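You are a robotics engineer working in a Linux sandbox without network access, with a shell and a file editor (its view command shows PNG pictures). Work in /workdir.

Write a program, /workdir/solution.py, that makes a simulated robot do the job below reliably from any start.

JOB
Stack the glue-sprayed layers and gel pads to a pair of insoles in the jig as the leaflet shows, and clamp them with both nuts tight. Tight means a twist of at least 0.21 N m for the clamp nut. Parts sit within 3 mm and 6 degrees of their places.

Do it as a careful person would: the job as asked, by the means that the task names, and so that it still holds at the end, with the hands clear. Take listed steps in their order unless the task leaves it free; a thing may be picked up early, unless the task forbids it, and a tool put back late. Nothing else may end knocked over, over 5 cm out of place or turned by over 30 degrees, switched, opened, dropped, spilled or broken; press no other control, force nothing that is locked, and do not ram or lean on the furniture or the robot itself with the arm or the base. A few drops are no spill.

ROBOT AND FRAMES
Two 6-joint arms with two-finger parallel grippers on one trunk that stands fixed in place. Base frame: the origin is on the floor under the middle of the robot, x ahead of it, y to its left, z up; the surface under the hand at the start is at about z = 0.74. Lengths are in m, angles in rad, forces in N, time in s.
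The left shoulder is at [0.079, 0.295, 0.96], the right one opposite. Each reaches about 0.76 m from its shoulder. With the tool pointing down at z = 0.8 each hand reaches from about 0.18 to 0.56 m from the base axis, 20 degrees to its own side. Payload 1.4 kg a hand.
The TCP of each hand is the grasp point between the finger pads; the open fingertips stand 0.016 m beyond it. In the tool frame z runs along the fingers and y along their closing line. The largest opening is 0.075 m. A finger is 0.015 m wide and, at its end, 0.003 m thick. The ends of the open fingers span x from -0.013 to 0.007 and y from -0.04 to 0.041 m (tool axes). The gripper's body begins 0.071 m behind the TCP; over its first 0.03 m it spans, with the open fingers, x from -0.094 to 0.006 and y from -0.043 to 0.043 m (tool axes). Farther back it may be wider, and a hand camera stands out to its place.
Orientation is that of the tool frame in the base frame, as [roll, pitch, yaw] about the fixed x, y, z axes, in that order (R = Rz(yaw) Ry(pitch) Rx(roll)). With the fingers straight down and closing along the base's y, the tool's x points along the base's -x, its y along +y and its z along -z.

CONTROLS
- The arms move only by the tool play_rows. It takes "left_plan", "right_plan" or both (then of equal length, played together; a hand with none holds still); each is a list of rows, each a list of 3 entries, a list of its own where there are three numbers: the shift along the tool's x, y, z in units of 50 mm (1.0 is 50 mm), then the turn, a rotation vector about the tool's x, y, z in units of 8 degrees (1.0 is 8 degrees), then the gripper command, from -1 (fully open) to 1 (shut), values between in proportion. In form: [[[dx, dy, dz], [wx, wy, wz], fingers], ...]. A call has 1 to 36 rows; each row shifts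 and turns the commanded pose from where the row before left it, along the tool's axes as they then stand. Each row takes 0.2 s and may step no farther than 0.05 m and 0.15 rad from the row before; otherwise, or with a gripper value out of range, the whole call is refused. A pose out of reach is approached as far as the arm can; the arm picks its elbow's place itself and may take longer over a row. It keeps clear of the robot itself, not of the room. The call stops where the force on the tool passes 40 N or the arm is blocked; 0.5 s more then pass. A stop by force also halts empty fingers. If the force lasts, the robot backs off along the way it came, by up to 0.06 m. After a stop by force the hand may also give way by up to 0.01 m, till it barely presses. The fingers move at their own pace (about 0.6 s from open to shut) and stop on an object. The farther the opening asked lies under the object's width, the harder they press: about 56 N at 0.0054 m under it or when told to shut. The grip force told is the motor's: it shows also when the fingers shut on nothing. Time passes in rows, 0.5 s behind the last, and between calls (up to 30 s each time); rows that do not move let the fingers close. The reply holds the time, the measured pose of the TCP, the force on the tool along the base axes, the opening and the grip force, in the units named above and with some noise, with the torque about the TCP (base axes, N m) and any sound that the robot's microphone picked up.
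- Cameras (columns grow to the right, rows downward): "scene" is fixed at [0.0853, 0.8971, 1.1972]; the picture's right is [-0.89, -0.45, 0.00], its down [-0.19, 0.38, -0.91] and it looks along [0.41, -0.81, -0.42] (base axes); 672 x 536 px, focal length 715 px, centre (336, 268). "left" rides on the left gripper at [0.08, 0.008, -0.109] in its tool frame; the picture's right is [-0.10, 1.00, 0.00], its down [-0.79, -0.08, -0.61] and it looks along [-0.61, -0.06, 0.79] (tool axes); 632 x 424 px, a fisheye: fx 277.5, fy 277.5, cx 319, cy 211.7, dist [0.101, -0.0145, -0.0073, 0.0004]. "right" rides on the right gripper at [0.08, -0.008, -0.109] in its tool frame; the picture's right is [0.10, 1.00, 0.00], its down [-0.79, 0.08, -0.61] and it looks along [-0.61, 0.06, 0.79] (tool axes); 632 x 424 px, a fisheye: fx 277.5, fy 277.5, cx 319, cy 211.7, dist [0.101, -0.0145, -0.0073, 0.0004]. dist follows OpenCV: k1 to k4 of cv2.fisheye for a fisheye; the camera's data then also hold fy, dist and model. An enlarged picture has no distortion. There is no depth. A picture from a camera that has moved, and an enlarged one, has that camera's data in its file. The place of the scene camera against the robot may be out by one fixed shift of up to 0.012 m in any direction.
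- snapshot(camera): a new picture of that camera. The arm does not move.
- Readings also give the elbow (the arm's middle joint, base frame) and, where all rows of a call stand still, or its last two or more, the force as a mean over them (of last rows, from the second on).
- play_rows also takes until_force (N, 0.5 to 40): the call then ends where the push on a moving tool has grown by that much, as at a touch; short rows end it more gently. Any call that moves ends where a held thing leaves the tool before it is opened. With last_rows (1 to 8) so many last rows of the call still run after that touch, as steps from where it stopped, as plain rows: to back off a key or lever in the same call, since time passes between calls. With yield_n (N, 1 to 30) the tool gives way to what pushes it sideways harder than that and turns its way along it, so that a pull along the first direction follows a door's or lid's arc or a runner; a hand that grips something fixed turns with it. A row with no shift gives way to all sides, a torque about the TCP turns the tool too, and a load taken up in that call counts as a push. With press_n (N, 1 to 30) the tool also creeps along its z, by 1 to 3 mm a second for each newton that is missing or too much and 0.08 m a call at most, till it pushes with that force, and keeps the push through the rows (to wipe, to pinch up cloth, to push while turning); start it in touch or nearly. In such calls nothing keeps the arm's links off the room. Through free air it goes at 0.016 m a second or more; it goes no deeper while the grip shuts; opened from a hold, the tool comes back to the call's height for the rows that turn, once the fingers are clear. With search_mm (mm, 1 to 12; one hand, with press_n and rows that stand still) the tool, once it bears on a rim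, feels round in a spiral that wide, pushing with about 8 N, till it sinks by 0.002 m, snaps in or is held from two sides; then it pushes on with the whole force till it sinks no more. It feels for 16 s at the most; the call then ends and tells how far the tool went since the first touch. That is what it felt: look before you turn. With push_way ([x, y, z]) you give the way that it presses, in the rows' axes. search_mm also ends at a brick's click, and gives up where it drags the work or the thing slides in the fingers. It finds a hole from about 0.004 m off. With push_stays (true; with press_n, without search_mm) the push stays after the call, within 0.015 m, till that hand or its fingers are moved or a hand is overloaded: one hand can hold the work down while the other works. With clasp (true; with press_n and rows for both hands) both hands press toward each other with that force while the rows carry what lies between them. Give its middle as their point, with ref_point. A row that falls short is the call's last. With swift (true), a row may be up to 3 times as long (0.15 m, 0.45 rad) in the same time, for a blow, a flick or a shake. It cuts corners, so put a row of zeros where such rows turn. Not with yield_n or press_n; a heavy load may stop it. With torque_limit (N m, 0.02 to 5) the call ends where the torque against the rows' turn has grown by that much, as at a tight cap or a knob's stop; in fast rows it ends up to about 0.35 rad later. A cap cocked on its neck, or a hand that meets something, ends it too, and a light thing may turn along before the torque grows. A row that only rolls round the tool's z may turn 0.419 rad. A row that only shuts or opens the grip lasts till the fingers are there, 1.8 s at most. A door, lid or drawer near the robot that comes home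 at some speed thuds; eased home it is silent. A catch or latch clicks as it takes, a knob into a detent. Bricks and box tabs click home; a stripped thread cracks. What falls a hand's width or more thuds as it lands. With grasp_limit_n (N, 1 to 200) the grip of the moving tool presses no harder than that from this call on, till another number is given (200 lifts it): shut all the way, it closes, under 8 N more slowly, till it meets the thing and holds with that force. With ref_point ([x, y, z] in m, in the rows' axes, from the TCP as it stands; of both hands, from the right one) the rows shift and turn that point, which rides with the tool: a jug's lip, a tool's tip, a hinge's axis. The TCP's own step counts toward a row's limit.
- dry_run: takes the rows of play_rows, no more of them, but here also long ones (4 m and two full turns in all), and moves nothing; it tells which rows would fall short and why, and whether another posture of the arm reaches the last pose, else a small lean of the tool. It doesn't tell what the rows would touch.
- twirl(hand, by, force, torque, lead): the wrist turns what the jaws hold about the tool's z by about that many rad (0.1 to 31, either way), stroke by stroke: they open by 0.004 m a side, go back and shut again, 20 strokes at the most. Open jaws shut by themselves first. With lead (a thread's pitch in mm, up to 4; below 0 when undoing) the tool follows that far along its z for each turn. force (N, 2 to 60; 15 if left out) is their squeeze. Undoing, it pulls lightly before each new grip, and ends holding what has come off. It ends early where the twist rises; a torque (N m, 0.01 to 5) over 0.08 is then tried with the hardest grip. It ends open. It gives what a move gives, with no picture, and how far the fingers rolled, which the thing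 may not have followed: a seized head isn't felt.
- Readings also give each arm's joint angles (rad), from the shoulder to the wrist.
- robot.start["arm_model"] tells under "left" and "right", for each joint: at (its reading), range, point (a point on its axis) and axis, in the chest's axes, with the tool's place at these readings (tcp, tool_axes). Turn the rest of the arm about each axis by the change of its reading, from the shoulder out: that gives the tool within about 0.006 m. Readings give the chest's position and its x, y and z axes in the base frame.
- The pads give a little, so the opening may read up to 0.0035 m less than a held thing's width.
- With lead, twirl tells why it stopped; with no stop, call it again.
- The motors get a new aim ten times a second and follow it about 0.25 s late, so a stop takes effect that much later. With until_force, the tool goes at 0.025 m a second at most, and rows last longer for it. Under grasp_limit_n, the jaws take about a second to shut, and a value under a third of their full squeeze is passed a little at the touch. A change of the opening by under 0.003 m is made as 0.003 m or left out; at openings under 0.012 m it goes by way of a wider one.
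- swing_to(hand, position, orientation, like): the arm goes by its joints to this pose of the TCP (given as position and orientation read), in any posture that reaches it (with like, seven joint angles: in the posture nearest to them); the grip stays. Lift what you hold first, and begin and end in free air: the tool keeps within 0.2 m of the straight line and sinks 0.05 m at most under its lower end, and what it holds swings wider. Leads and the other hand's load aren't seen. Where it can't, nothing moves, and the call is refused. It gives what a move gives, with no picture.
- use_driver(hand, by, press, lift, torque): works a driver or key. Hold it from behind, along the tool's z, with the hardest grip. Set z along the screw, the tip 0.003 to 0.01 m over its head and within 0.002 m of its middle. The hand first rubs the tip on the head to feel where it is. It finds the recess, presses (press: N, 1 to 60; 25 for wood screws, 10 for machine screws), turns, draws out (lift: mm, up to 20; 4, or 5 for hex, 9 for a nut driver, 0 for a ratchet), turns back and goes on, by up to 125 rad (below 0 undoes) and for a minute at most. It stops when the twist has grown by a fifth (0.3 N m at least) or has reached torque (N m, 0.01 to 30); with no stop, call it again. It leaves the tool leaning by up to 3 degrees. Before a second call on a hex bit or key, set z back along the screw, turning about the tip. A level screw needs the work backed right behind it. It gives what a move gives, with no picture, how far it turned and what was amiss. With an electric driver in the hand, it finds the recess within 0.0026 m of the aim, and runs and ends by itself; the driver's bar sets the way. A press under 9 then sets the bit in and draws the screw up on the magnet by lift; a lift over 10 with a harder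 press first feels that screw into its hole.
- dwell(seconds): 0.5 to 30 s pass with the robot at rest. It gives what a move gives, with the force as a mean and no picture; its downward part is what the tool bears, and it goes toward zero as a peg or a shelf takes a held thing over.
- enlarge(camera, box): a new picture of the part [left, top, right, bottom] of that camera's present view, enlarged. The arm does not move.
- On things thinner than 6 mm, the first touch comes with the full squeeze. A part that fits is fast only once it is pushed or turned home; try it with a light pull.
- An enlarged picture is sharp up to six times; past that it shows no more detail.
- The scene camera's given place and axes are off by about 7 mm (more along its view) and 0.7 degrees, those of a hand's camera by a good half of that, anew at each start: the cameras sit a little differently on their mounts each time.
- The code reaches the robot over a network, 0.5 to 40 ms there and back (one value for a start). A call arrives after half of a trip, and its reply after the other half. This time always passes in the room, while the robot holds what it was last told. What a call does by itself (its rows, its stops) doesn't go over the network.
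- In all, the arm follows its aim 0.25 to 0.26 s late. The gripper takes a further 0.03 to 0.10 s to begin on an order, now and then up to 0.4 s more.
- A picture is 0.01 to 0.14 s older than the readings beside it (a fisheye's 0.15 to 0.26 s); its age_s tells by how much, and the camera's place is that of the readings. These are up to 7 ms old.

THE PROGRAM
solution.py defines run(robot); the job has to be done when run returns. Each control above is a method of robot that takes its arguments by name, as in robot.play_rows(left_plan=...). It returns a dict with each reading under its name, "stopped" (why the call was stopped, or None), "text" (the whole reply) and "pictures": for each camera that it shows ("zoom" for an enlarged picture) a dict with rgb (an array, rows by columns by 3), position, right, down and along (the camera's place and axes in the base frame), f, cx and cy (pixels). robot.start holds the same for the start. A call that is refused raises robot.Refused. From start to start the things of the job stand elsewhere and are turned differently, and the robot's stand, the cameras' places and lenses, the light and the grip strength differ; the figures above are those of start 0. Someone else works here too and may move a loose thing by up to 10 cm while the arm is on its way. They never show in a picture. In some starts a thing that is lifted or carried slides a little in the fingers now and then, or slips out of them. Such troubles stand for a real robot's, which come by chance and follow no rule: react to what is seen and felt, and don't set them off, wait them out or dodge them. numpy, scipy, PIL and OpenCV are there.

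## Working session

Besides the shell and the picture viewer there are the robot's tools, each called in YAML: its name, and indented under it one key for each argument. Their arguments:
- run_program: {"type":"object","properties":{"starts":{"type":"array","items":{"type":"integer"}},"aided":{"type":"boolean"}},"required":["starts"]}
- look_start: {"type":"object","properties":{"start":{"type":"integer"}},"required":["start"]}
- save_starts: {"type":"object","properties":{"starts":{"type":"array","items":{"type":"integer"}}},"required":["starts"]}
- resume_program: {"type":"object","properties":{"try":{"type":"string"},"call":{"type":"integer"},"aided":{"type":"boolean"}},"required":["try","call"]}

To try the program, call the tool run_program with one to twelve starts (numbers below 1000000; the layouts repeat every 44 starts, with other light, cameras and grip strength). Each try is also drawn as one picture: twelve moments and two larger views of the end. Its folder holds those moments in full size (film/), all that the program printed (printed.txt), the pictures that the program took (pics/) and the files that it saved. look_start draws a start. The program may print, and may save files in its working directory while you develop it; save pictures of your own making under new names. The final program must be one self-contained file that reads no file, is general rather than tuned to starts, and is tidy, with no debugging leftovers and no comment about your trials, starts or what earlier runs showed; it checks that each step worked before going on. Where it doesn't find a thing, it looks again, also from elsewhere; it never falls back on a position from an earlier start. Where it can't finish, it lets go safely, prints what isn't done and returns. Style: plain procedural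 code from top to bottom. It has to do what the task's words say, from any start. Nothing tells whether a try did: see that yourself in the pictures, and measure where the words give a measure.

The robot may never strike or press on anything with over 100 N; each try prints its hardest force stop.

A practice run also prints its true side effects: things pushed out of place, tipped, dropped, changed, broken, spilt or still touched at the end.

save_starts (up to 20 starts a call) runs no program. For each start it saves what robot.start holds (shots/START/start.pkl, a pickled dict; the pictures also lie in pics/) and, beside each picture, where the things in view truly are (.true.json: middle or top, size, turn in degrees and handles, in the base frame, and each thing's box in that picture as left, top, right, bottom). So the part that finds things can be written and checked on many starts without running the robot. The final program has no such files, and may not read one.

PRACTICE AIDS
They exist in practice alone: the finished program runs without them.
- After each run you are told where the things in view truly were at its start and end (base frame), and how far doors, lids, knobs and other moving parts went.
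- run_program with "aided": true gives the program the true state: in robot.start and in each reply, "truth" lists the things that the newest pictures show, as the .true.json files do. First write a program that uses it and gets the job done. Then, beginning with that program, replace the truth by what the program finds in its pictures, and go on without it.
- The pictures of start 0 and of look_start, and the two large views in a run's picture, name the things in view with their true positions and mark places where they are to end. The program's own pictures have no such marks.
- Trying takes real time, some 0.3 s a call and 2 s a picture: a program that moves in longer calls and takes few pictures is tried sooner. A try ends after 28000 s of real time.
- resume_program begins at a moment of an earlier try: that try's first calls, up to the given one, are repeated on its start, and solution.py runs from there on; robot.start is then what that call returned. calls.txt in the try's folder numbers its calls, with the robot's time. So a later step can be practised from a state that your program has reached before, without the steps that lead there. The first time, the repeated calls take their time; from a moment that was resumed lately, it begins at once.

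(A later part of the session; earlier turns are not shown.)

run_program:
  starts: [0,1,2,4,6,7,8,12,13,17,18,21]

```text
start 0: the program ran to its end; ended at 1133 s after 560 calls; force stops 0; side effects: none; picture: runs/045_start0/film.png
truly, at the start (base frame, m): lay-up jig middle [0.545, 0.06, 0.772], turned -90.0 degrees; left-foot fibre board middle [0.565, 0.264, 0.758], turned -88.0 degrees; left-foot cut-out foam layer middle [0.561, 0.364, 0.759], turned -88.0 degrees; left-foot top cover middle [0.557, 0.464, 0.758], turned -88.0 degrees; left-foot press block middle [0.401, 0.302, 0.756], turned 2.0 degrees; heel gel pad middle [0.428, 0.478, 0.758], turned -88.0 degrees; arch gel pad middle [0.36, 0.485, 0.758], turned -88.0 degrees; ball gel pad middle [0.357, 0.435, 0.758], turned -88.0 degrees; toe gel pad middle [0.427, 0.43, 0.758], turned -88.0 degrees; right-foot fibre board middle [0.571, -0.141, 0.758], turned -90.0 degrees; right-foot cut-out foam layer middle [0.571, -0.241, 0.759], turned -90.0 degrees; right-foot top cover middle [0.571, -0.341, 0.758], turned -90.0 degrees; right-foot press block middle [0.391, -0.177, 0.756], turned -170.0 degrees; heel gel pad middle [0.443, -0.36, 0.758], turned -90.0 degrees; arch gel pad middle [0.375, -0.37, 0.758], turned -90.0 degrees; ball gel pad middle [0.37, -0.32, 0.758], turned -90.0 degrees
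truly, at the end (base frame, m): lay-up jig middle [0.469, 0.06, 0.772], turned -90.0 degrees; left-foot fibre board middle [0.468, 0.113, 0.755], turned -90.0 degrees; left-foot cut-out foam layer middle [0.468, 0.113, 0.759], turned -90.0 degrees; left-foot top cover middle [0.468, 0.112, 0.763], turned -90.0 degrees; left-foot press block middle [0.469, 0.113, 0.772], turned -90.0 degrees; right-foot fibre board middle [0.468, 0.007, 0.755], turned -90.0 degrees; right-foot cut-out foam layer middle [0.468, 0.007, 0.759], turned -91.0 degrees; right-foot top cover middle [0.468, 0.007, 0.763], turned -90.0 degrees; right-foot press block middle [0.469, 0.008, 0.772], turned -89.0 degrees; clamp bar middle [0.469, 0.06, 0.783], turned -90.0 degrees; clamp nut middle [0.322, 0.256, 0.752], turned -66.0 degrees; clamp nut middle [0.373, -0.441, 0.748], turned -160.0 degrees; right-foot layer board middle [0.505, -0.235, 0.748], turned -90.0 degrees; left-foot layer board middle [0.495, 0.355, 0.748], turned -88.0 degrees
Trying again: the right tray has moved
Trying again: stopped in row 7 (right hand): the held thing left the tool; the commanded pose is now the measured one
Trying again: the fingers missed the left nut
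Trying again: the fingers missed the left nut
Trying again: the left hand can't reach the left nut
Trying again: the left hand can't reach the left nut
Trying again: the left hand can't reach the left nut
Trying again: the left hand can't reach the left nut
Trying again: the left hand can't reach the left nut
Trying again: the left hand can't reach the left nut
Not done: the left nut isn't in place

start 1: the program ran to its end; ended at 1883 s after 945 calls; force stops 0; side effects: none; picture: runs/045_start1/film.png
truly, at the start (base frame, m): lay-up jig middle [0.595, 0.01, 0.772], turned -90.0 degrees; left-foot fibre board middle [0.629, 0.226, 0.758], turned -85.0 degrees; left-foot cut-out foam layer middle [0.621, 0.326, 0.759], turned -85.0 degrees; left-foot top cover middle [0.612, 0.426, 0.758], turned -85.0 degrees; left-foot press block middle [0.464, 0.257, 0.756], turned 5.0 degrees; heel gel pad middle [0.483, 0.433, 0.758], turned -85.0 degrees; arch gel pad middle [0.414, 0.438, 0.758], turned -85.0 degrees; ball gel pad middle [0.414, 0.387, 0.758], turned -85.0 degrees; toe gel pad middle [0.484, 0.386, 0.758], turned -85.0 degrees; right-foot fibre board middle [0.621, -0.191, 0.758], turned -90.0 degrees; right-foot cut-out foam layer middle [0.621, -0.291, 0.759], turned -90.0 degrees; right-foot top cover middle [0.621, -0.391, 0.758], turned -90.0 degrees; right-foot press block middle [0.459, -0.236, 0.756], turned 180.0 degrees; heel gel pad middle [0.493, -0.41, 0.758], turned -90.0 degrees; arch gel pad middle [0.425, -0.42, 0.758], turned -90.0 degrees; ball gel pad middle [0.42, -0.37, 0.758], turned -90.0 degrees
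truly, at the end (base frame, m): lay-up jig middle [0.492, 0.01, 0.772], turned -89.0 degrees; left-foot fibre board middle [0.491, 0.063, 0.755], turned -89.0 degrees; left-foot cut-out foam layer middle [0.491, 0.063, 0.759], turned -89.0 degrees; left-foot top cover middle [0.612, 0.426, 0.758], turned -85.0 degrees; left-foot press block middle [0.464, 0.257, 0.756], turned 5.0 degrees; heel gel pad middle [0.425, 0.055, 0.759], turned -88.0 degrees; arch gel pad middle [0.477, 0.063, 0.759], turned -90.0 degrees; ball gel pad middle [0.414, 0.387, 0.758], turned -85.0 degrees; toe gel pad middle [0.484, 0.386, 0.758], turned -85.0 degrees; right-foot fibre board middle [0.492, -0.043, 0.755], turned -90.0 degrees; right-foot cut-out foam layer middle [0.492, -0.042, 0.759], turned -90.0 degrees; right-foot top cover middle [0.621, -0.391, 0.758], turned -90.0 degrees; right-foot press block middle [0.459, -0.236, 0.756], turned 180.0 degrees; heel gel pad middle [0.426, -0.035, 0.759], turned -88.0 degrees; arch gel pad middle [0.478, -0.042, 0.759], turned -90.0 degrees; ball gel pad middle [0.42, -0.37, 0.758], turned -90.0 degrees
Trying again: the right heel isn't at its cut-out
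Trying again: the fingers missed the right heel
Trying again: the fingers missed the right heel
Trying again: the fingers missed the right heel
Trying again: the right heel isn't where it was
Trying again: the fingers missed the right heel
Trying again: the fingers missed the right heel
Trying again: the fingers missed the right heel
Not done: the right heel isn't in place

start 2: the program ran to its end; ended at 1826 s after 963 calls; force stops 0; side effects: none; picture: runs/045_start2/film.png
truly, at the start (base frame, m): lay-up jig middle [0.595, 0.01, 0.772], turned -90.0 degrees; left-foot fibre board middle [0.642, 0.224, 0.758], turned -88.0 degrees; left-foot cut-out foam layer middle [0.639, 0.324, 0.759], turned -88.0 degrees; left-foot top cover middle [0.636, 0.424, 0.758], turned -88.0 degrees; left-foot press block middle [0.478, 0.264, 0.756], turned 2.0 degrees; heel gel pad middle [0.507, 0.439, 0.758], turned -88.0 degrees; arch gel pad middle [0.439, 0.447, 0.758], turned -88.0 degrees; ball gel pad middle [0.435, 0.397, 0.758], turned -88.0 degrees; toe gel pad middle [0.506, 0.392, 0.758], turned -88.0 degrees; right-foot fibre board middle [0.621, -0.194, 0.758], turned -92.0 degrees; right-foot cut-out foam layer middle [0.617, -0.294, 0.759], turned -92.0 degrees; right-foot top cover middle [0.613, -0.394, 0.758], turned -92.0 degrees; right-foot press block middle [0.457, -0.232, 0.756], turned 178.0 degrees; heel gel pad middle [0.484, -0.408, 0.758], turned -92.0 degrees; arch gel pad middle [0.416, -0.415, 0.758], turned -92.0 degrees; ball gel pad middle [0.413, -0.365, 0.758], turned -92.0 degrees
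truly, at the end (base frame, m): lay-up jig middle [0.569, 0.008, 0.772], turned -92.0 degrees; left-foot fibre board middle [0.57, 0.061, 0.755], turned -92.0 degrees; left-foot cut-out foam layer middle [0.57, 0.061, 0.759], turned -91.0 degrees; left-foot top cover middle [0.57, 0.061, 0.763], turned -92.0 degrees; left-foot press block middle [0.57, 0.06, 0.772], turned -92.0 degrees; right-foot fibre board middle [0.569, -0.043, 0.755], turned -92.0 degrees; right-foot cut-out foam layer middle [0.568, -0.043, 0.759], turned -93.0 degrees; right-foot top cover middle [0.57, -0.042, 0.763], turned -94.0 degrees; right-foot press block middle [0.569, -0.046, 0.772], turned -91.0 degrees; arch gel pad middle [0.554, -0.043, 0.759], turned -93.0 degrees; ball gel pad middle [0.603, -0.046, 0.759], turned -96.0 degrees; toe gel pad middle [0.64, -0.045, 0.759], turned -100.0 degrees; clamp bar middle [0.57, 0.007, 0.783], turned -92.0 degrees; clamp nut middle [0.572, 0.111, 0.795], turned 135.0 degrees; clamp nut middle [0.566, -0.095, 0.795], turned 144.0 degrees; right-foot layer board middle [0.551, -0.286, 0.748], turned -92.0 degrees
Trying again: stopped in row 7 (right hand): the held thing left the tool; the commanded pose is now the measured one
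Trying again: the fingers missed the left cover
Trying again: the right nut hasn't gone down over the stud
Trying again: the fingers missed the right nut on its stud
The insoles are laid up and both nuts are tight.
Trying again: stopped in row 7 (right hand): the held thing left the tool; the commanded pose is now the measured one
Trying again: stopped in row 6 (right hand): the held thing left the tool; the commanded pose is now the measured one
Trying again: stopped in row 7 (right hand): the held thing left the tool; the commanded pose is now the measured one
Trying again: stopped in row 6 (right hand): the held thing left the tool; the commanded pose is now the measured one
Trying again: stopped in row 6 (right hand): the held thing left the tool; the commanded pose is now the measured one
Trying again: the jig has moved
Trying again: stopped in row 7 (right hand): the held thing left the tool; the commanded pose is now the measured one
Trying again: stopped in row 7 (right hand): the held thing left the tool; the commanded pose is now the measured one
Not done: the jig isn't in place

start 4: the program ran to its end; ended at 1350 s after 682 calls; force stops 0; side effects: none; picture: runs/045_start4/film.png
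truly, at the start (base frame, m): lay-up jig middle [0.545, 0.01, 0.772], turned -90.0 degrees; left-foot fibre board middle [0.59, 0.214, 0.758], turned -88.0 degrees; left-foot cut-out foam layer middle [0.587, 0.314, 0.759], turned -88.0 degrees; left-foot top cover middle [0.584, 0.414, 0.758], turned -88.0 degrees; left-foot press block middle [0.426, 0.253, 0.756], turned 2.0 degrees; heel gel pad middle [0.455, 0.428, 0.758], turned -88.0 degrees; arch gel pad middle [0.386, 0.436, 0.758], turned -88.0 degrees; ball gel pad middle [0.383, 0.386, 0.758], turned -88.0 degrees; toe gel pad middle [0.453, 0.381, 0.758], turned -88.0 degrees; right-foot fibre board middle [0.568, -0.206, 0.758], turned -94.0 degrees; right-foot cut-out foam layer middle [0.562, -0.305, 0.759], turned -94.0 degrees; right-foot top cover middle [0.556, -0.405, 0.758], turned -94.0 degrees; right-foot press block middle [0.403, -0.24, 0.756], turned 176.0 degrees; heel gel pad middle [0.426, -0.416, 0.758], turned -94.0 degrees; arch gel pad middle [0.358, -0.422, 0.758], turned -94.0 degrees; ball gel pad middle [0.356, -0.372, 0.758], turned -94.0 degrees
truly, at the end (base frame, m): lay-up jig middle [0.526, 0.008, 0.772], turned -90.0 degrees; left-foot fibre board middle [0.524, 0.061, 0.755], turned -90.0 degrees; left-foot cut-out foam layer middle [0.524, 0.061, 0.759], turned -89.0 degrees; left-foot top cover middle [0.525, 0.061, 0.763], turned -90.0 degrees; left-foot press block middle [0.525, 0.061, 0.772], turned -89.0 degrees; right-foot fibre board middle [0.525, -0.045, 0.755], turned -90.0 degrees; right-foot cut-out foam layer middle [0.526, -0.044, 0.759], turned -90.0 degrees; right-foot top cover middle [0.527, -0.042, 0.763], turned -91.0 degrees; right-foot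 press block middle [0.526, -0.044, 0.772], turned -89.0 degrees; arch gel pad middle [0.511, -0.044, 0.759], turned -90.0 degrees; ball gel pad middle [0.561, -0.045, 0.759], turned -93.0 degrees; toe gel pad middle [0.598, -0.043, 0.759], turned -98.0 degrees; clamp bar middle [0.526, 0.007, 0.783], turned -89.0 degrees; clamp nut middle [0.525, 0.111, 0.795], turned 164.0 degrees; clamp nut middle [0.526, -0.095, 0.795], turned -139.0 degrees; right-foot layer board middle [0.496, -0.295, 0.748], turned -94.0 degrees
The insoles are laid up and both nuts are tight.

start 6: the program ran to its end; ended at 618 s after 307 calls; force stops 0; side effects: layup toe right is still touched; picture: runs/045_start6/film.png
truly, at the start (base frame, m): lay-up jig middle [0.595, -0.09, 0.772], turned -90.0 degrees; left-foot fibre board middle [0.628, 0.117, 0.758], turned -87.0 degrees; left-foot cut-out foam layer middle [0.624, 0.217, 0.759], turned -87.0 degrees; left-foot top cover middle [0.619, 0.317, 0.758], turned -87.0 degrees; left-foot press block middle [0.464, 0.154, 0.756], turned 3.0 degrees; heel gel pad middle [0.49, 0.33, 0.758], turned -87.0 degrees; arch gel pad middle [0.421, 0.337, 0.758], turned -87.0 degrees; ball gel pad middle [0.419, 0.286, 0.758], turned -87.0 degrees; toe gel pad middle [0.489, 0.283, 0.758], turned -87.0 degrees; right-foot fibre board middle [0.621, -0.291, 0.758], turned -90.0 degrees; right-foot cut-out foam layer middle [0.621, -0.391, 0.759], turned -90.0 degrees; right-foot top cover middle [0.621, -0.491, 0.758], turned -90.0 degrees; right-foot press block middle [0.459, -0.336, 0.756], turned 180.0 degrees; heel gel pad middle [0.493, -0.51, 0.758], turned -90.0 degrees; arch gel pad middle [0.425, -0.52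, 0.758], turned -90.0 degrees; ball gel pad middle [0.42, -0.47, 0.758], turned -90.0 degrees
truly, at the end (base frame, m): lay-up jig middle [0.468, -0.09, 0.772], turned -90.0 degrees; left-foot fibre board middle [0.467, -0.037, 0.755], turned -90.0 degrees; left-foot cut-out foam layer middle [0.467, -0.037, 0.759], turned -90.0 degrees; left-foot top cover middle [0.619, 0.317, 0.758], turned -87.0 degrees; left-foot press block middle [0.464, 0.154, 0.756], turned 3.0 degrees; heel gel pad middle [0.401, -0.044, 0.759], turned -87.0 degrees; arch gel pad middle [0.453, -0.037, 0.759], turned -91.0 degrees; ball gel pad middle [0.419, 0.286, 0.758], turned -87.0 degrees; toe gel pad middle [0.54, -0.039, 0.759], turned -91.0 degrees; right-foot fibre board middle [0.467, -0.142, 0.755], turned -90.0 degrees; right-foot cut-out foam layer middle [0.467, -0.142, 0.759], turned -90.0 degrees; right-foot top cover middle [0.621, -0.491, 0.758], turned -90.0 degrees; right-foot press block middle [0.459, -0.336, 0.756], turned 180.0 degrees; heel gel pad middle [0.401, -0.135, 0.759], turned -90.0 degrees; arch gel pad middle [0.453, -0.142, 0.759], turned -89.0 degrees; ball gel pad middle [0.42, -0.47, 0.758], turned -90.0 degrees
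Trying again: the right hand doesn't reach [ 0.55 -0.14  0.79]
Trying again: the right hand doesn't reach [ 0.55 -0.14  0.81]
Trying again: the right hand doesn't reach [ 0.55 -0.14  0.81]
Trying again: the right hand doesn't reach [ 0.55 -0.14  0.81]
Trying again: the right hand doesn't reach [ 0.55 -0.14  0.81]
Trying again: the right hand doesn't reach [ 0.55 -0.14  0.81]
Trying again: the right hand doesn't reach [ 0.55 -0.14  0.81]
Trying again: the right hand doesn't reach [ 0.55 -0.14  0.81]
Not done: the right toe isn't in place
The right hand isn't clear yet: the right hand doesn't reach [ 0.5  -0.46  0.78]
The right hand isn't clear yet: the right hand doesn't reach [ 0.5  -0.46  0.78]

start 7: the program ran to its end; ended at 1413 s after 703 calls; force stops 0; side effects: none; picture: runs/045_start7/film.png
truly, at the start (base frame, m): lay-up jig middle [0.595, 0.01, 0.772], turned -90.0 degrees; left-foot fibre board middle [0.621, 0.221, 0.758], turned -86.0 degrees; left-foot cut-out foam layer middle [0.614, 0.321, 0.759], turned -86.0 degrees; left-foot top cover middle [0.607, 0.421, 0.758], turned -86.0 degrees; left-foot press block middle [0.456, 0.254, 0.756], turned 4.0 degrees; heel gel pad middle [0.478, 0.431, 0.758], turned -86.0 degrees; arch gel pad middle [0.409, 0.436, 0.758], turned -86.0 degrees; ball gel pad middle [0.408, 0.386, 0.758], turned -86.0 degrees; toe gel pad middle [0.478, 0.384, 0.758], turned -86.0 degrees; right-foot fibre board middle [0.603, -0.19, 0.758], turned -87.0 degrees; right-foot cut-out foam layer middle [0.608, -0.29, 0.759], turned -87.0 degrees; right-foot top cover middle [0.613, -0.389, 0.758], turned -87.0 degrees; right-foot press block middle [0.443, -0.242, 0.756], turned -177.0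 degrees; heel gel pad middle [0.486, -0.415, 0.758], turned -87.0 degrees; arch gel pad middle [0.418, -0.428, 0.758], turned -87.0 degrees; ball gel pad middle [0.411, -0.379, 0.758], turned -87.0 degrees
truly, at the end (base frame, m): lay-up jig middle [0.504, 0.008, 0.772], turned -90.0 degrees; left-foot fibre board middle [0.503, 0.06, 0.755], turned -89.0 degrees; left-foot cut-out foam layer middle [0.503, 0.061, 0.759], turned -89.0 degrees; left-foot top cover middle [0.503, 0.06, 0.763], turned -90.0 degrees; left-foot press block middle [0.503, 0.06, 0.772], turned -90.0 degrees; right-foot fibre board middle [0.504, -0.045, 0.755], turned -90.0 degrees; right-foot cut-out foam layer middle [0.504, -0.045, 0.759], turned -90.0 degrees; right-foot top cover middle [0.507, -0.043, 0.763], turned -91.0 degrees; right-foot press block middle [0.505, -0.044, 0.772], turned -89.0 degrees; arch gel pad middle [0.49, -0.045, 0.759], turned -90.0 degrees; ball gel pad middle [0.54, -0.046, 0.759], turned -93.0 degrees; toe gel pad middle [0.577, -0.044, 0.759], turned -92.0 degrees; clamp bar middle [0.505, 0.008, 0.783], turned -90.0 degrees; clamp nut middle [0.504, 0.111, 0.795], turned -121.0 degrees; clamp nut middle [0.505, -0.095, 0.795], turned -173.0 degrees; left-foot layer board middle [0.548, 0.31, 0.748], turned -86.0 degrees
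Trying again: the left board doesn't lie flat in its nest
Trying again: the right block isn't where it was
Trying again: the right nut hasn't gone down over the stud
Not done: the left nut jams on its stud

start 8: the program ran to its end; ended at 1488 s after 784 calls; force stops 0; side effects: none; picture: runs/045_start8/film.png
truly, at the start (base frame, m): lay-up jig middle [0.545, 0.06, 0.772], turned -90.0 degrees; left-foot fibre board middle [0.595, 0.272, 0.758], turned -89.0 degrees; left-foot cut-out foam layer middle [0.593, 0.372, 0.759], turned -89.0 degrees; left-foot top cover middle [0.591, 0.472, 0.758], turned -89.0 degrees; left-foot press block middle [0.432, 0.313, 0.756], turned 1.0 degrees; heel gel pad middle [0.462, 0.488, 0.758], turned -89.0 degrees; arch gel pad middle [0.394, 0.496, 0.758], turned -89.0 degrees; ball gel pad middle [0.39, 0.446, 0.758], turned -89.0 degrees; toe gel pad middle [0.46, 0.441, 0.758], turned -89.0 degrees; right-foot fibre board middle [0.558, -0.14, 0.758], turned -91.0 degrees; right-foot cut-out foam layer middle [0.556, -0.24, 0.759], turned -91.0 degrees; right-foot top cover middle [0.555, -0.34, 0.758], turned -91.0 degrees; right-foot press block middle [0.395, -0.182, 0.756], turned 179.0 degrees; heel gel pad middle [0.426, -0.357, 0.758], turned -91.0 degrees; arch gel pad middle [0.358, -0.366, 0.758], turned -91.0 degrees; ball gel pad middle [0.354, -0.316, 0.758], turned -91.0 degrees
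truly, at the end (base frame, m): lay-up jig middle [0.542, 0.062, 0.772], turned -92.0 degrees; left-foot fibre board middle [0.543, 0.114, 0.755], turned -91.0 degrees; left-foot cut-out foam layer middle [0.543, 0.114, 0.759], turned -92.0 degrees; left-foot top cover middle [0.544, 0.113, 0.763], turned -91.0 degrees; left-foot press block middle [0.543, 0.113, 0.772], turned -92.0 degrees; right-foot fibre board middle [0.54, 0.008, 0.755], turned -92.0 degrees; right-foot cut-out foam layer middle [0.542, 0.011, 0.759], turned -92.0 degrees; right-foot top cover middle [0.543, 0.011, 0.763], turned -93.0 degrees; right-foot press block middle [0.542, 0.009, 0.772], turned -91.0 degrees; arch gel pad middle [0.527, 0.012, 0.759], turned -93.0 degrees; ball gel pad middle [0.577, 0.009, 0.759], turned -93.0 degrees; toe gel pad middle [0.614, 0.01, 0.759], turned -93.0 degrees; clamp bar middle [0.542, 0.061, 0.783], turned -91.0 degrees; clamp nut middle [0.545, 0.165, 0.795], turned -156.0 degrees; clamp nut middle [0.54, -0.041, 0.795], turned -163.0 degrees; left-foot layer board middle [0.527, 0.364, 0.748], turned -89.0 degrees
The insoles are laid up and both nuts are tight.
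Trying again: stopped in row 7 (right hand): the held thing left the tool; the commanded pose is now the measured one
Trying again: stopped in row 8 (right hand): the held thing left the tool; the commanded pose is now the measured one
Trying again: the jig has moved
Trying again: stopped in row 3 (right hand): the held thing left the tool; the commanded pose is now the measured one
Trying again: stopped in row 1 (right hand): the held thing left the tool; the commanded pose is now the measured one

start 12: the program ran to its end; ended at 1097 s after 557 calls; force stops 0; side effects: none; picture: runs/045_start12/film.png
truly, at the start (base frame, m): lay-up jig middle [0.595, -0.04, 0.772], turned -90.0 degrees; left-foot fibre board middle [0.627, 0.172, 0.758], turned -87.0 degrees; left-foot cut-out foam layer middle [0.621, 0.271, 0.759], turned -87.0 degrees; left-foot top cover middle [0.615, 0.371, 0.758], turned -87.0 degrees; left-foot press block middle [0.462, 0.207, 0.756], turned 3.0 degrees; heel gel pad middle [0.486, 0.383, 0.758], turned -87.0 degrees; arch gel pad middle [0.418, 0.389, 0.758], turned -87.0 degrees; ball gel pad middle [0.415, 0.339, 0.758], turned -87.0 degrees; toe gel pad middle [0.486, 0.336, 0.758], turned -87.0 degrees; right-foot fibre board middle [0.601, -0.255, 0.758], turned -87.0 degrees; right-foot cut-out foam layer middle [0.606, -0.355, 0.759], turned -87.0 degrees; right-foot top cover middle [0.61, -0.455, 0.758], turned -87.0 degrees; right-foot press block middle [0.441, -0.307, 0.756], turned -177.0 degrees; heel gel pad middle [0.483, -0.48, 0.758], turned -87.0 degrees; arch gel pad middle [0.415, -0.493, 0.758], turned -87.0 degrees; ball gel pad middle [0.408, -0.443, 0.758], turned -87.0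 degrees
truly, at the end (base frame, m): lay-up jig middle [0.497, -0.041, 0.772], turned -90.0 degrees; left-foot fibre board middle [0.496, 0.012, 0.755], turned -90.0 degrees; left-foot cut-out foam layer middle [0.497, 0.012, 0.759], turned -90.0 degrees; left-foot top cover middle [0.615, 0.371, 0.758], turned -87.0 degrees; left-foot press block middle [0.462, 0.207, 0.756], turned 3.0 degrees; heel gel pad middle [0.431, 0.005, 0.759], turned -90.0 degrees; arch gel pad middle [0.483, 0.012, 0.759], turned -90.0 degrees; ball gel pad middle [0.415, 0.339, 0.758], turned -87.0 degrees; toe gel pad middle [0.486, 0.336, 0.758], turned -87.0 degrees; right-foot fibre board middle [0.498, -0.093, 0.755], turned -89.0 degrees; right-foot cut-out foam layer middle [0.498, -0.093, 0.759], turned -89.0 degrees; right-foot top cover middle [0.61, -0.455, 0.758], turned -87.0 degrees; right-foot press block middle [0.441, -0.307, 0.756], turned -177.0 degrees; heel gel pad middle [0.431, -0.086, 0.759], turned -64.0 degrees; arch gel pad middle [0.484, -0.093, 0.759], turned -89.0 degrees; ball gel pad middle [0.408, -0.443, 0.758], turned -87.0 degrees
Trying again: the right heel isn't at its cut-out
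Trying again: the fingers missed the right heel
Trying again: stopped in row 6 (right hand): the held thing left the tool; the commanded pose is now the measured one
Trying again: the fingers missed the right heel
Not done: the right heel isn't found

start 13: the program ran to its end; ended at 630 s after 326 calls; force stops 0; side effects: none; picture: runs/045_start13/film.png
truly, at the start (base frame, m): lay-up jig middle [0.495, 0.01, 0.772], turned -90.0 degrees; left-foot fibre board middle [0.517, 0.208, 0.758], turned -89.0 degrees; left-foot cut-out foam layer middle [0.516, 0.308, 0.759], turned -89.0 degrees; left-foot top cover middle [0.514, 0.408, 0.758], turned -89.0 degrees; left-foot press block middle [0.354, 0.251, 0.756], turned 1.0 degrees; heel gel pad middle [0.386, 0.426, 0.758], turned -89.0 degrees; arch gel pad middle [0.318, 0.435, 0.758], turned -89.0 degrees; ball gel pad middle [0.313, 0.385, 0.758], turned -89.0 degrees; toe gel pad middle [0.383, 0.379, 0.758], turned -89.0 degrees; right-foot fibre board middle [0.511, -0.189, 0.758], turned -90.0 degrees; right-foot cut-out foam layer middle [0.511, -0.289, 0.759], turned -90.0 degrees; right-foot top cover middle [0.51, -0.389, 0.758], turned -90.0 degrees; right-foot press block middle [0.348, -0.232, 0.756], turned 180.0 degrees; heel gel pad middle [0.382, -0.407, 0.758], turned -90.0 degrees; arch gel pad middle [0.313, -0.417, 0.758], turned -90.0 degrees; ball gel pad middle [0.309, -0.367, 0.758], turned -90.0 degrees
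truly, at the end (base frame, m): lay-up jig middle [0.495, 0.01, 0.772], turned -90.0 degrees; left-foot fibre board middle [0.495, 0.063, 0.755], turned -90.0 degrees; left-foot cut-out foam layer middle [0.494, 0.062, 0.759], turned -90.0 degrees; left-foot top cover middle [0.515, 0.409, 0.758], turned -90.0 degrees; left-foot press block middle [0.354, 0.251, 0.756], turned 1.0 degrees; heel gel pad middle [0.428, 0.055, 0.759], turned -91.0 degrees; arch gel pad middle [0.48, 0.063, 0.759], turned -90.0 degrees; ball gel pad middle [0.53, 0.063, 0.759], turned -86.0 degrees; toe gel pad middle [0.567, 0.062, 0.759], turned -91.0 degrees; right-foot fibre board middle [0.495, -0.043, 0.755], turned -90.0 degrees; right-foot cut-out foam layer middle [0.495, -0.041, 0.759], turned -90.0 degrees; right-foot top cover middle [0.51, -0.389, 0.758], turned -90.0 degrees; right-foot press block middle [0.348, -0.232, 0.756], turned 180.0 degrees; heel gel pad middle [0.429, -0.034, 0.759], turned -90.0 degrees; arch gel pad middle [0.482, -0.041, 0.759], turned -90.0 degrees; ball gel pad middle [0.531, -0.041, 0.759], turned -90.0 degrees
Trying again: the left cover has caught on a pin
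Trying again: the left cover has caught on a pin
Trying again: the left hand doesn't reach [0.46 0.06 0.78]
Trying again: the left hand doesn't reach [0.46 0.06 0.78]
Trying again: the left hand doesn't reach [0.46 0.06 0.78]
Trying again: the left hand doesn't reach [0.46 0.06 0.78]
Trying again: the left hand doesn't reach [0.46 0.06 0.78]
Trying again: the left hand doesn't reach [0.46 0.06 0.78]
Not done: the left cover isn't in place

start 17: the program ran to its end; ended at 2081 s after 1039 calls; force stops 0; side effects: none; picture: runs/045_start17/film.png
truly, at the start (base frame, m): lay-up jig middle [0.645, -0.04, 0.772], turned -90.0 degrees; left-foot fibre board middle [0.69, 0.173, 0.758], turned -87.0 degrees; left-foot cut-out foam layer middle [0.686, 0.273, 0.759], turned -87.0 degrees; left-foot top cover middle [0.681, 0.373, 0.758], turned -87.0 degrees; left-foot press block middle [0.526, 0.21, 0.756], turned 3.0 degrees; heel gel pad middle [0.552, 0.386, 0.758], turned -87.0 degrees; arch gel pad middle [0.484, 0.393, 0.758], turned -87.0 degrees; ball gel pad middle [0.481, 0.343, 0.758], turned -87.0 degrees; toe gel pad middle [0.551, 0.339, 0.758], turned -87.0 degrees; right-foot fibre board middle [0.671, -0.241, 0.758], turned -90.0 degrees; right-foot cut-out foam layer middle [0.671, -0.341, 0.759], turned -90.0 degrees; right-foot top cover middle [0.671, -0.441, 0.758], turned -90.0 degrees; right-foot press block middle [0.509, -0.286, 0.756], turned 180.0 degrees; heel gel pad middle [0.543, -0.46, 0.758], turned -90.0 degrees; arch gel pad middle [0.475, -0.47, 0.758], turned -90.0 degrees; ball gel pad middle [0.47, -0.42, 0.758], turned -90.0 degrees
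truly, at the end (base frame, m): lay-up jig middle [0.516, -0.038, 0.772], turned -91.0 degrees; left-foot fibre board middle [0.516, 0.014, 0.755], turned -91.0 degrees; left-foot cut-out foam layer middle [0.516, 0.014, 0.759], turned -91.0 degrees; left-foot top cover middle [0.681, 0.373, 0.758], turned -87.0 degrees; left-foot press block middle [0.526, 0.21, 0.756], turned 3.0 degrees; heel gel pad middle [0.45, 0.008, 0.759], turned -91.0 degrees; arch gel pad middle [0.502, 0.014, 0.759], turned -91.0 degrees; ball gel pad middle [0.481, 0.343, 0.758], turned -87.0 degrees; toe gel pad middle [0.551, 0.339, 0.758], turned -87.0 degrees; right-foot fibre board middle [0.516, -0.089, 0.755], turned -91.0 degrees; right-foot cut-out foam layer middle [0.516, -0.09, 0.759], turned -92.0 degrees; right-foot top cover middle [0.671, -0.441, 0.758], turned -90.0 degrees; right-foot press block middle [0.509, -0.286, 0.756], turned 180.0 degrees; heel gel pad middle [0.45, -0.08, 0.759], turned -90.0 degrees; arch gel pad middle [0.502, -0.089, 0.759], turned -91.0 degrees; ball gel pad middle [0.47, -0.42, 0.758], turned -90.0 degrees
Trying again: the right heel isn't at its cut-out
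Trying again: the fingers missed the right heel
Trying again: the fingers missed the right heel
Trying again: the fingers missed the right heel
Trying again: the fingers missed the right heel
Not done: the right heel isn't found

start 18: the program ran to its end; ended at 1595 s after 875 calls; force stops 0; side effects: none; picture: runs/045_start18/film.png
truly, at the start (base frame, m): lay-up jig middle [0.645, -0.04, 0.772], turned -90.0 degrees; left-foot fibre board middle [0.67, 0.165, 0.758], turned -88.0 degrees; left-foot cut-out foam layer middle [0.666, 0.265, 0.759], turned -88.0 degrees; left-foot top cover middle [0.663, 0.365, 0.758], turned -88.0 degrees; left-foot press block middle [0.506, 0.203, 0.756], turned 2.0 degrees; heel gel pad middle [0.534, 0.379, 0.758], turned -88.0 degrees; arch gel pad middle [0.465, 0.387, 0.758], turned -88.0 degrees; ball gel pad middle [0.462, 0.337, 0.758], turned -88.0 degrees; toe gel pad middle [0.532, 0.332, 0.758], turned -88.0 degrees; right-foot fibre board middle [0.671, -0.241, 0.758], turned -90.0 degrees; right-foot cut-out foam layer middle [0.671, -0.341, 0.759], turned -90.0 degrees; right-foot top cover middle [0.671, -0.441, 0.758], turned -90.0 degrees; right-foot press block middle [0.509, -0.286, 0.756], turned 180.0 degrees; heel gel pad middle [0.543, -0.46, 0.758], turned -90.0 degrees; arch gel pad middle [0.475, -0.47, 0.758], turned -90.0 degrees; ball gel pad middle [0.47, -0.42, 0.758], turned -90.0 degrees
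truly, at the end (base frame, m): lay-up jig middle [0.63, -0.038, 0.772], turned -93.0 degrees; left-foot fibre board middle [0.632, 0.015, 0.755], turned -93.0 degrees; left-foot cut-out foam layer middle [0.632, 0.015, 0.759], turned -92.0 degrees; left-foot top cover middle [0.632, 0.015, 0.763], turned -93.0 degrees; left-foot press block middle [0.633, 0.015, 0.772], turned -93.0 degrees; right-foot fibre board middle [0.629, -0.089, 0.755], turned -94.0 degrees; right-foot cut-out foam layer middle [0.629, -0.089, 0.759], turned -94.0 degrees; right-foot top cover middle [0.629, -0.088, 0.763], turned -95.0 degrees; right-foot press block middle [0.628, -0.09, 0.772], turned -92.0 degrees; arch gel pad middle [0.615, -0.088, 0.759], turned -94.0 degrees; ball gel pad middle [0.665, -0.092, 0.759], turned -97.0 degrees; toe gel pad middle [0.702, -0.092, 0.759], turned -104.0 degrees; clamp bar middle [0.631, -0.039, 0.783], turned -93.0 degrees; clamp nut middle [0.635, 0.065, 0.795], turned -4.0 degrees; clamp nut middle [0.625, -0.141, 0.795], turned -138.0 degrees; left-foot layer board middle [0.6, 0.256, 0.748], turned -88.0 degrees
The insoles are laid up and both nuts are tight.

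start 21: the program ran to its end; ended at 1616 s after 793 calls; force stops 0; side effects: none; picture: runs/045_start21/film.png
truly, at the start (base frame, m): lay-up jig middle [0.545, 0.06, 0.772], turned -90.0 degrees; left-foot fibre board middle [0.572, 0.261, 0.758], turned -90.0 degrees; left-foot cut-out foam layer middle [0.572, 0.361, 0.759], turned -90.0 degrees; left-foot top cover middle [0.572, 0.461, 0.758], turned -90.0 degrees; left-foot press block middle [0.409, 0.305, 0.756], turned 0.0 degrees; heel gel pad middle [0.443, 0.48, 0.758], turned -90.0 degrees; arch gel pad middle [0.375, 0.49, 0.758], turned -90.0 degrees; ball gel pad middle [0.37, 0.44, 0.758], turned -90.0 degrees; toe gel pad middle [0.44, 0.433, 0.758], turned -90.0 degrees; right-foot fibre board middle [0.571, -0.141, 0.758], turned -90.0 degrees; right-foot cut-out foam layer middle [0.571, -0.241, 0.759], turned -90.0 degrees; right-foot top cover middle [0.571, -0.341, 0.758], turned -90.0 degrees; right-foot press block middle [0.409, -0.186, 0.756], turned 180.0 degrees; heel gel pad middle [0.443, -0.36, 0.758], turned -90.0 degrees; arch gel pad middle [0.375, -0.37, 0.758], turned -90.0 degrees; ball gel pad middle [0.37, -0.32, 0.758], turned -90.0 degrees
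truly, at the end (base frame, m): lay-up jig middle [0.553, 0.058, 0.772], turned -90.0 degrees; left-foot fibre board middle [0.553, 0.11, 0.755], turned -90.0 degrees; left-foot cut-out foam layer middle [0.553, 0.111, 0.759], turned -90.0 degrees; left-foot top cover middle [0.555, 0.11, 0.763], turned -90.0 degrees; left-foot press block middle [0.554, 0.11, 0.772], turned -90.0 degrees; right-foot fibre board middle [0.553, 0.006, 0.755], turned -90.0 degrees; right-foot cut-out foam layer middle [0.554, 0.006, 0.759], turned -91.0 degrees; right-foot top cover middle [0.555, 0.008, 0.763], turned -92.0 degrees; right-foot press block middle [0.555, 0.005, 0.772], turned -89.0 degrees; arch gel pad middle [0.54, 0.006, 0.759], turned -91.0 degrees; ball gel pad middle [0.59, 0.005, 0.759], turned -92.0 degrees; toe gel pad middle [0.627, 0.006, 0.759], turned -98.0 degrees; clamp bar middle [0.553, 0.058, 0.783], turned -90.0 degrees; clamp nut middle [0.554, 0.161, 0.795], turned -44.0 degrees; clamp nut middle [0.553, -0.045, 0.795], turned 101.0 degrees; left-foot layer board middle [0.506, 0.355, 0.748], turned -90.0 degrees
Trying again: the right board doesn't lie flat in its nest
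Trying again: the fingers missed the right heel
Trying again: the fingers missed the right cover
Trying again: the fingers missed the left nut on its stud
The insoles are laid up and both nuts are tight.
```

```bash
cd /workdir; ls; wc -l src/*; ls runs | tail -20
```

```text
ba.py
build.py
dev.py
devlog.py
ed.py
exp
k0.py
lg.sh
mont.py
pics
py.sh
rng.sh
runs
shots
solution.py
src
start0
sv.py
  264 src/arm.py
   42 src/cam.py
  207 src/edges.py
  180 src/find.py
  121 src/handle.py
  131 src/kin.py
  109 src/look.py
   51 src/move.py
    1 src/order.txt
  134 src/shapes.py
  614 src/steps.py
  190 src/survey.py
 2044 total
037_start22
038_start22
039_start22
040_start22
041_start22
042_start22
043_start22
044_start22
045_start0
045_start1
045_start12
045_start13
045_start17
045_start18
045_start2
045_start21
045_start4
045_start6
045_start7
045_start8
```

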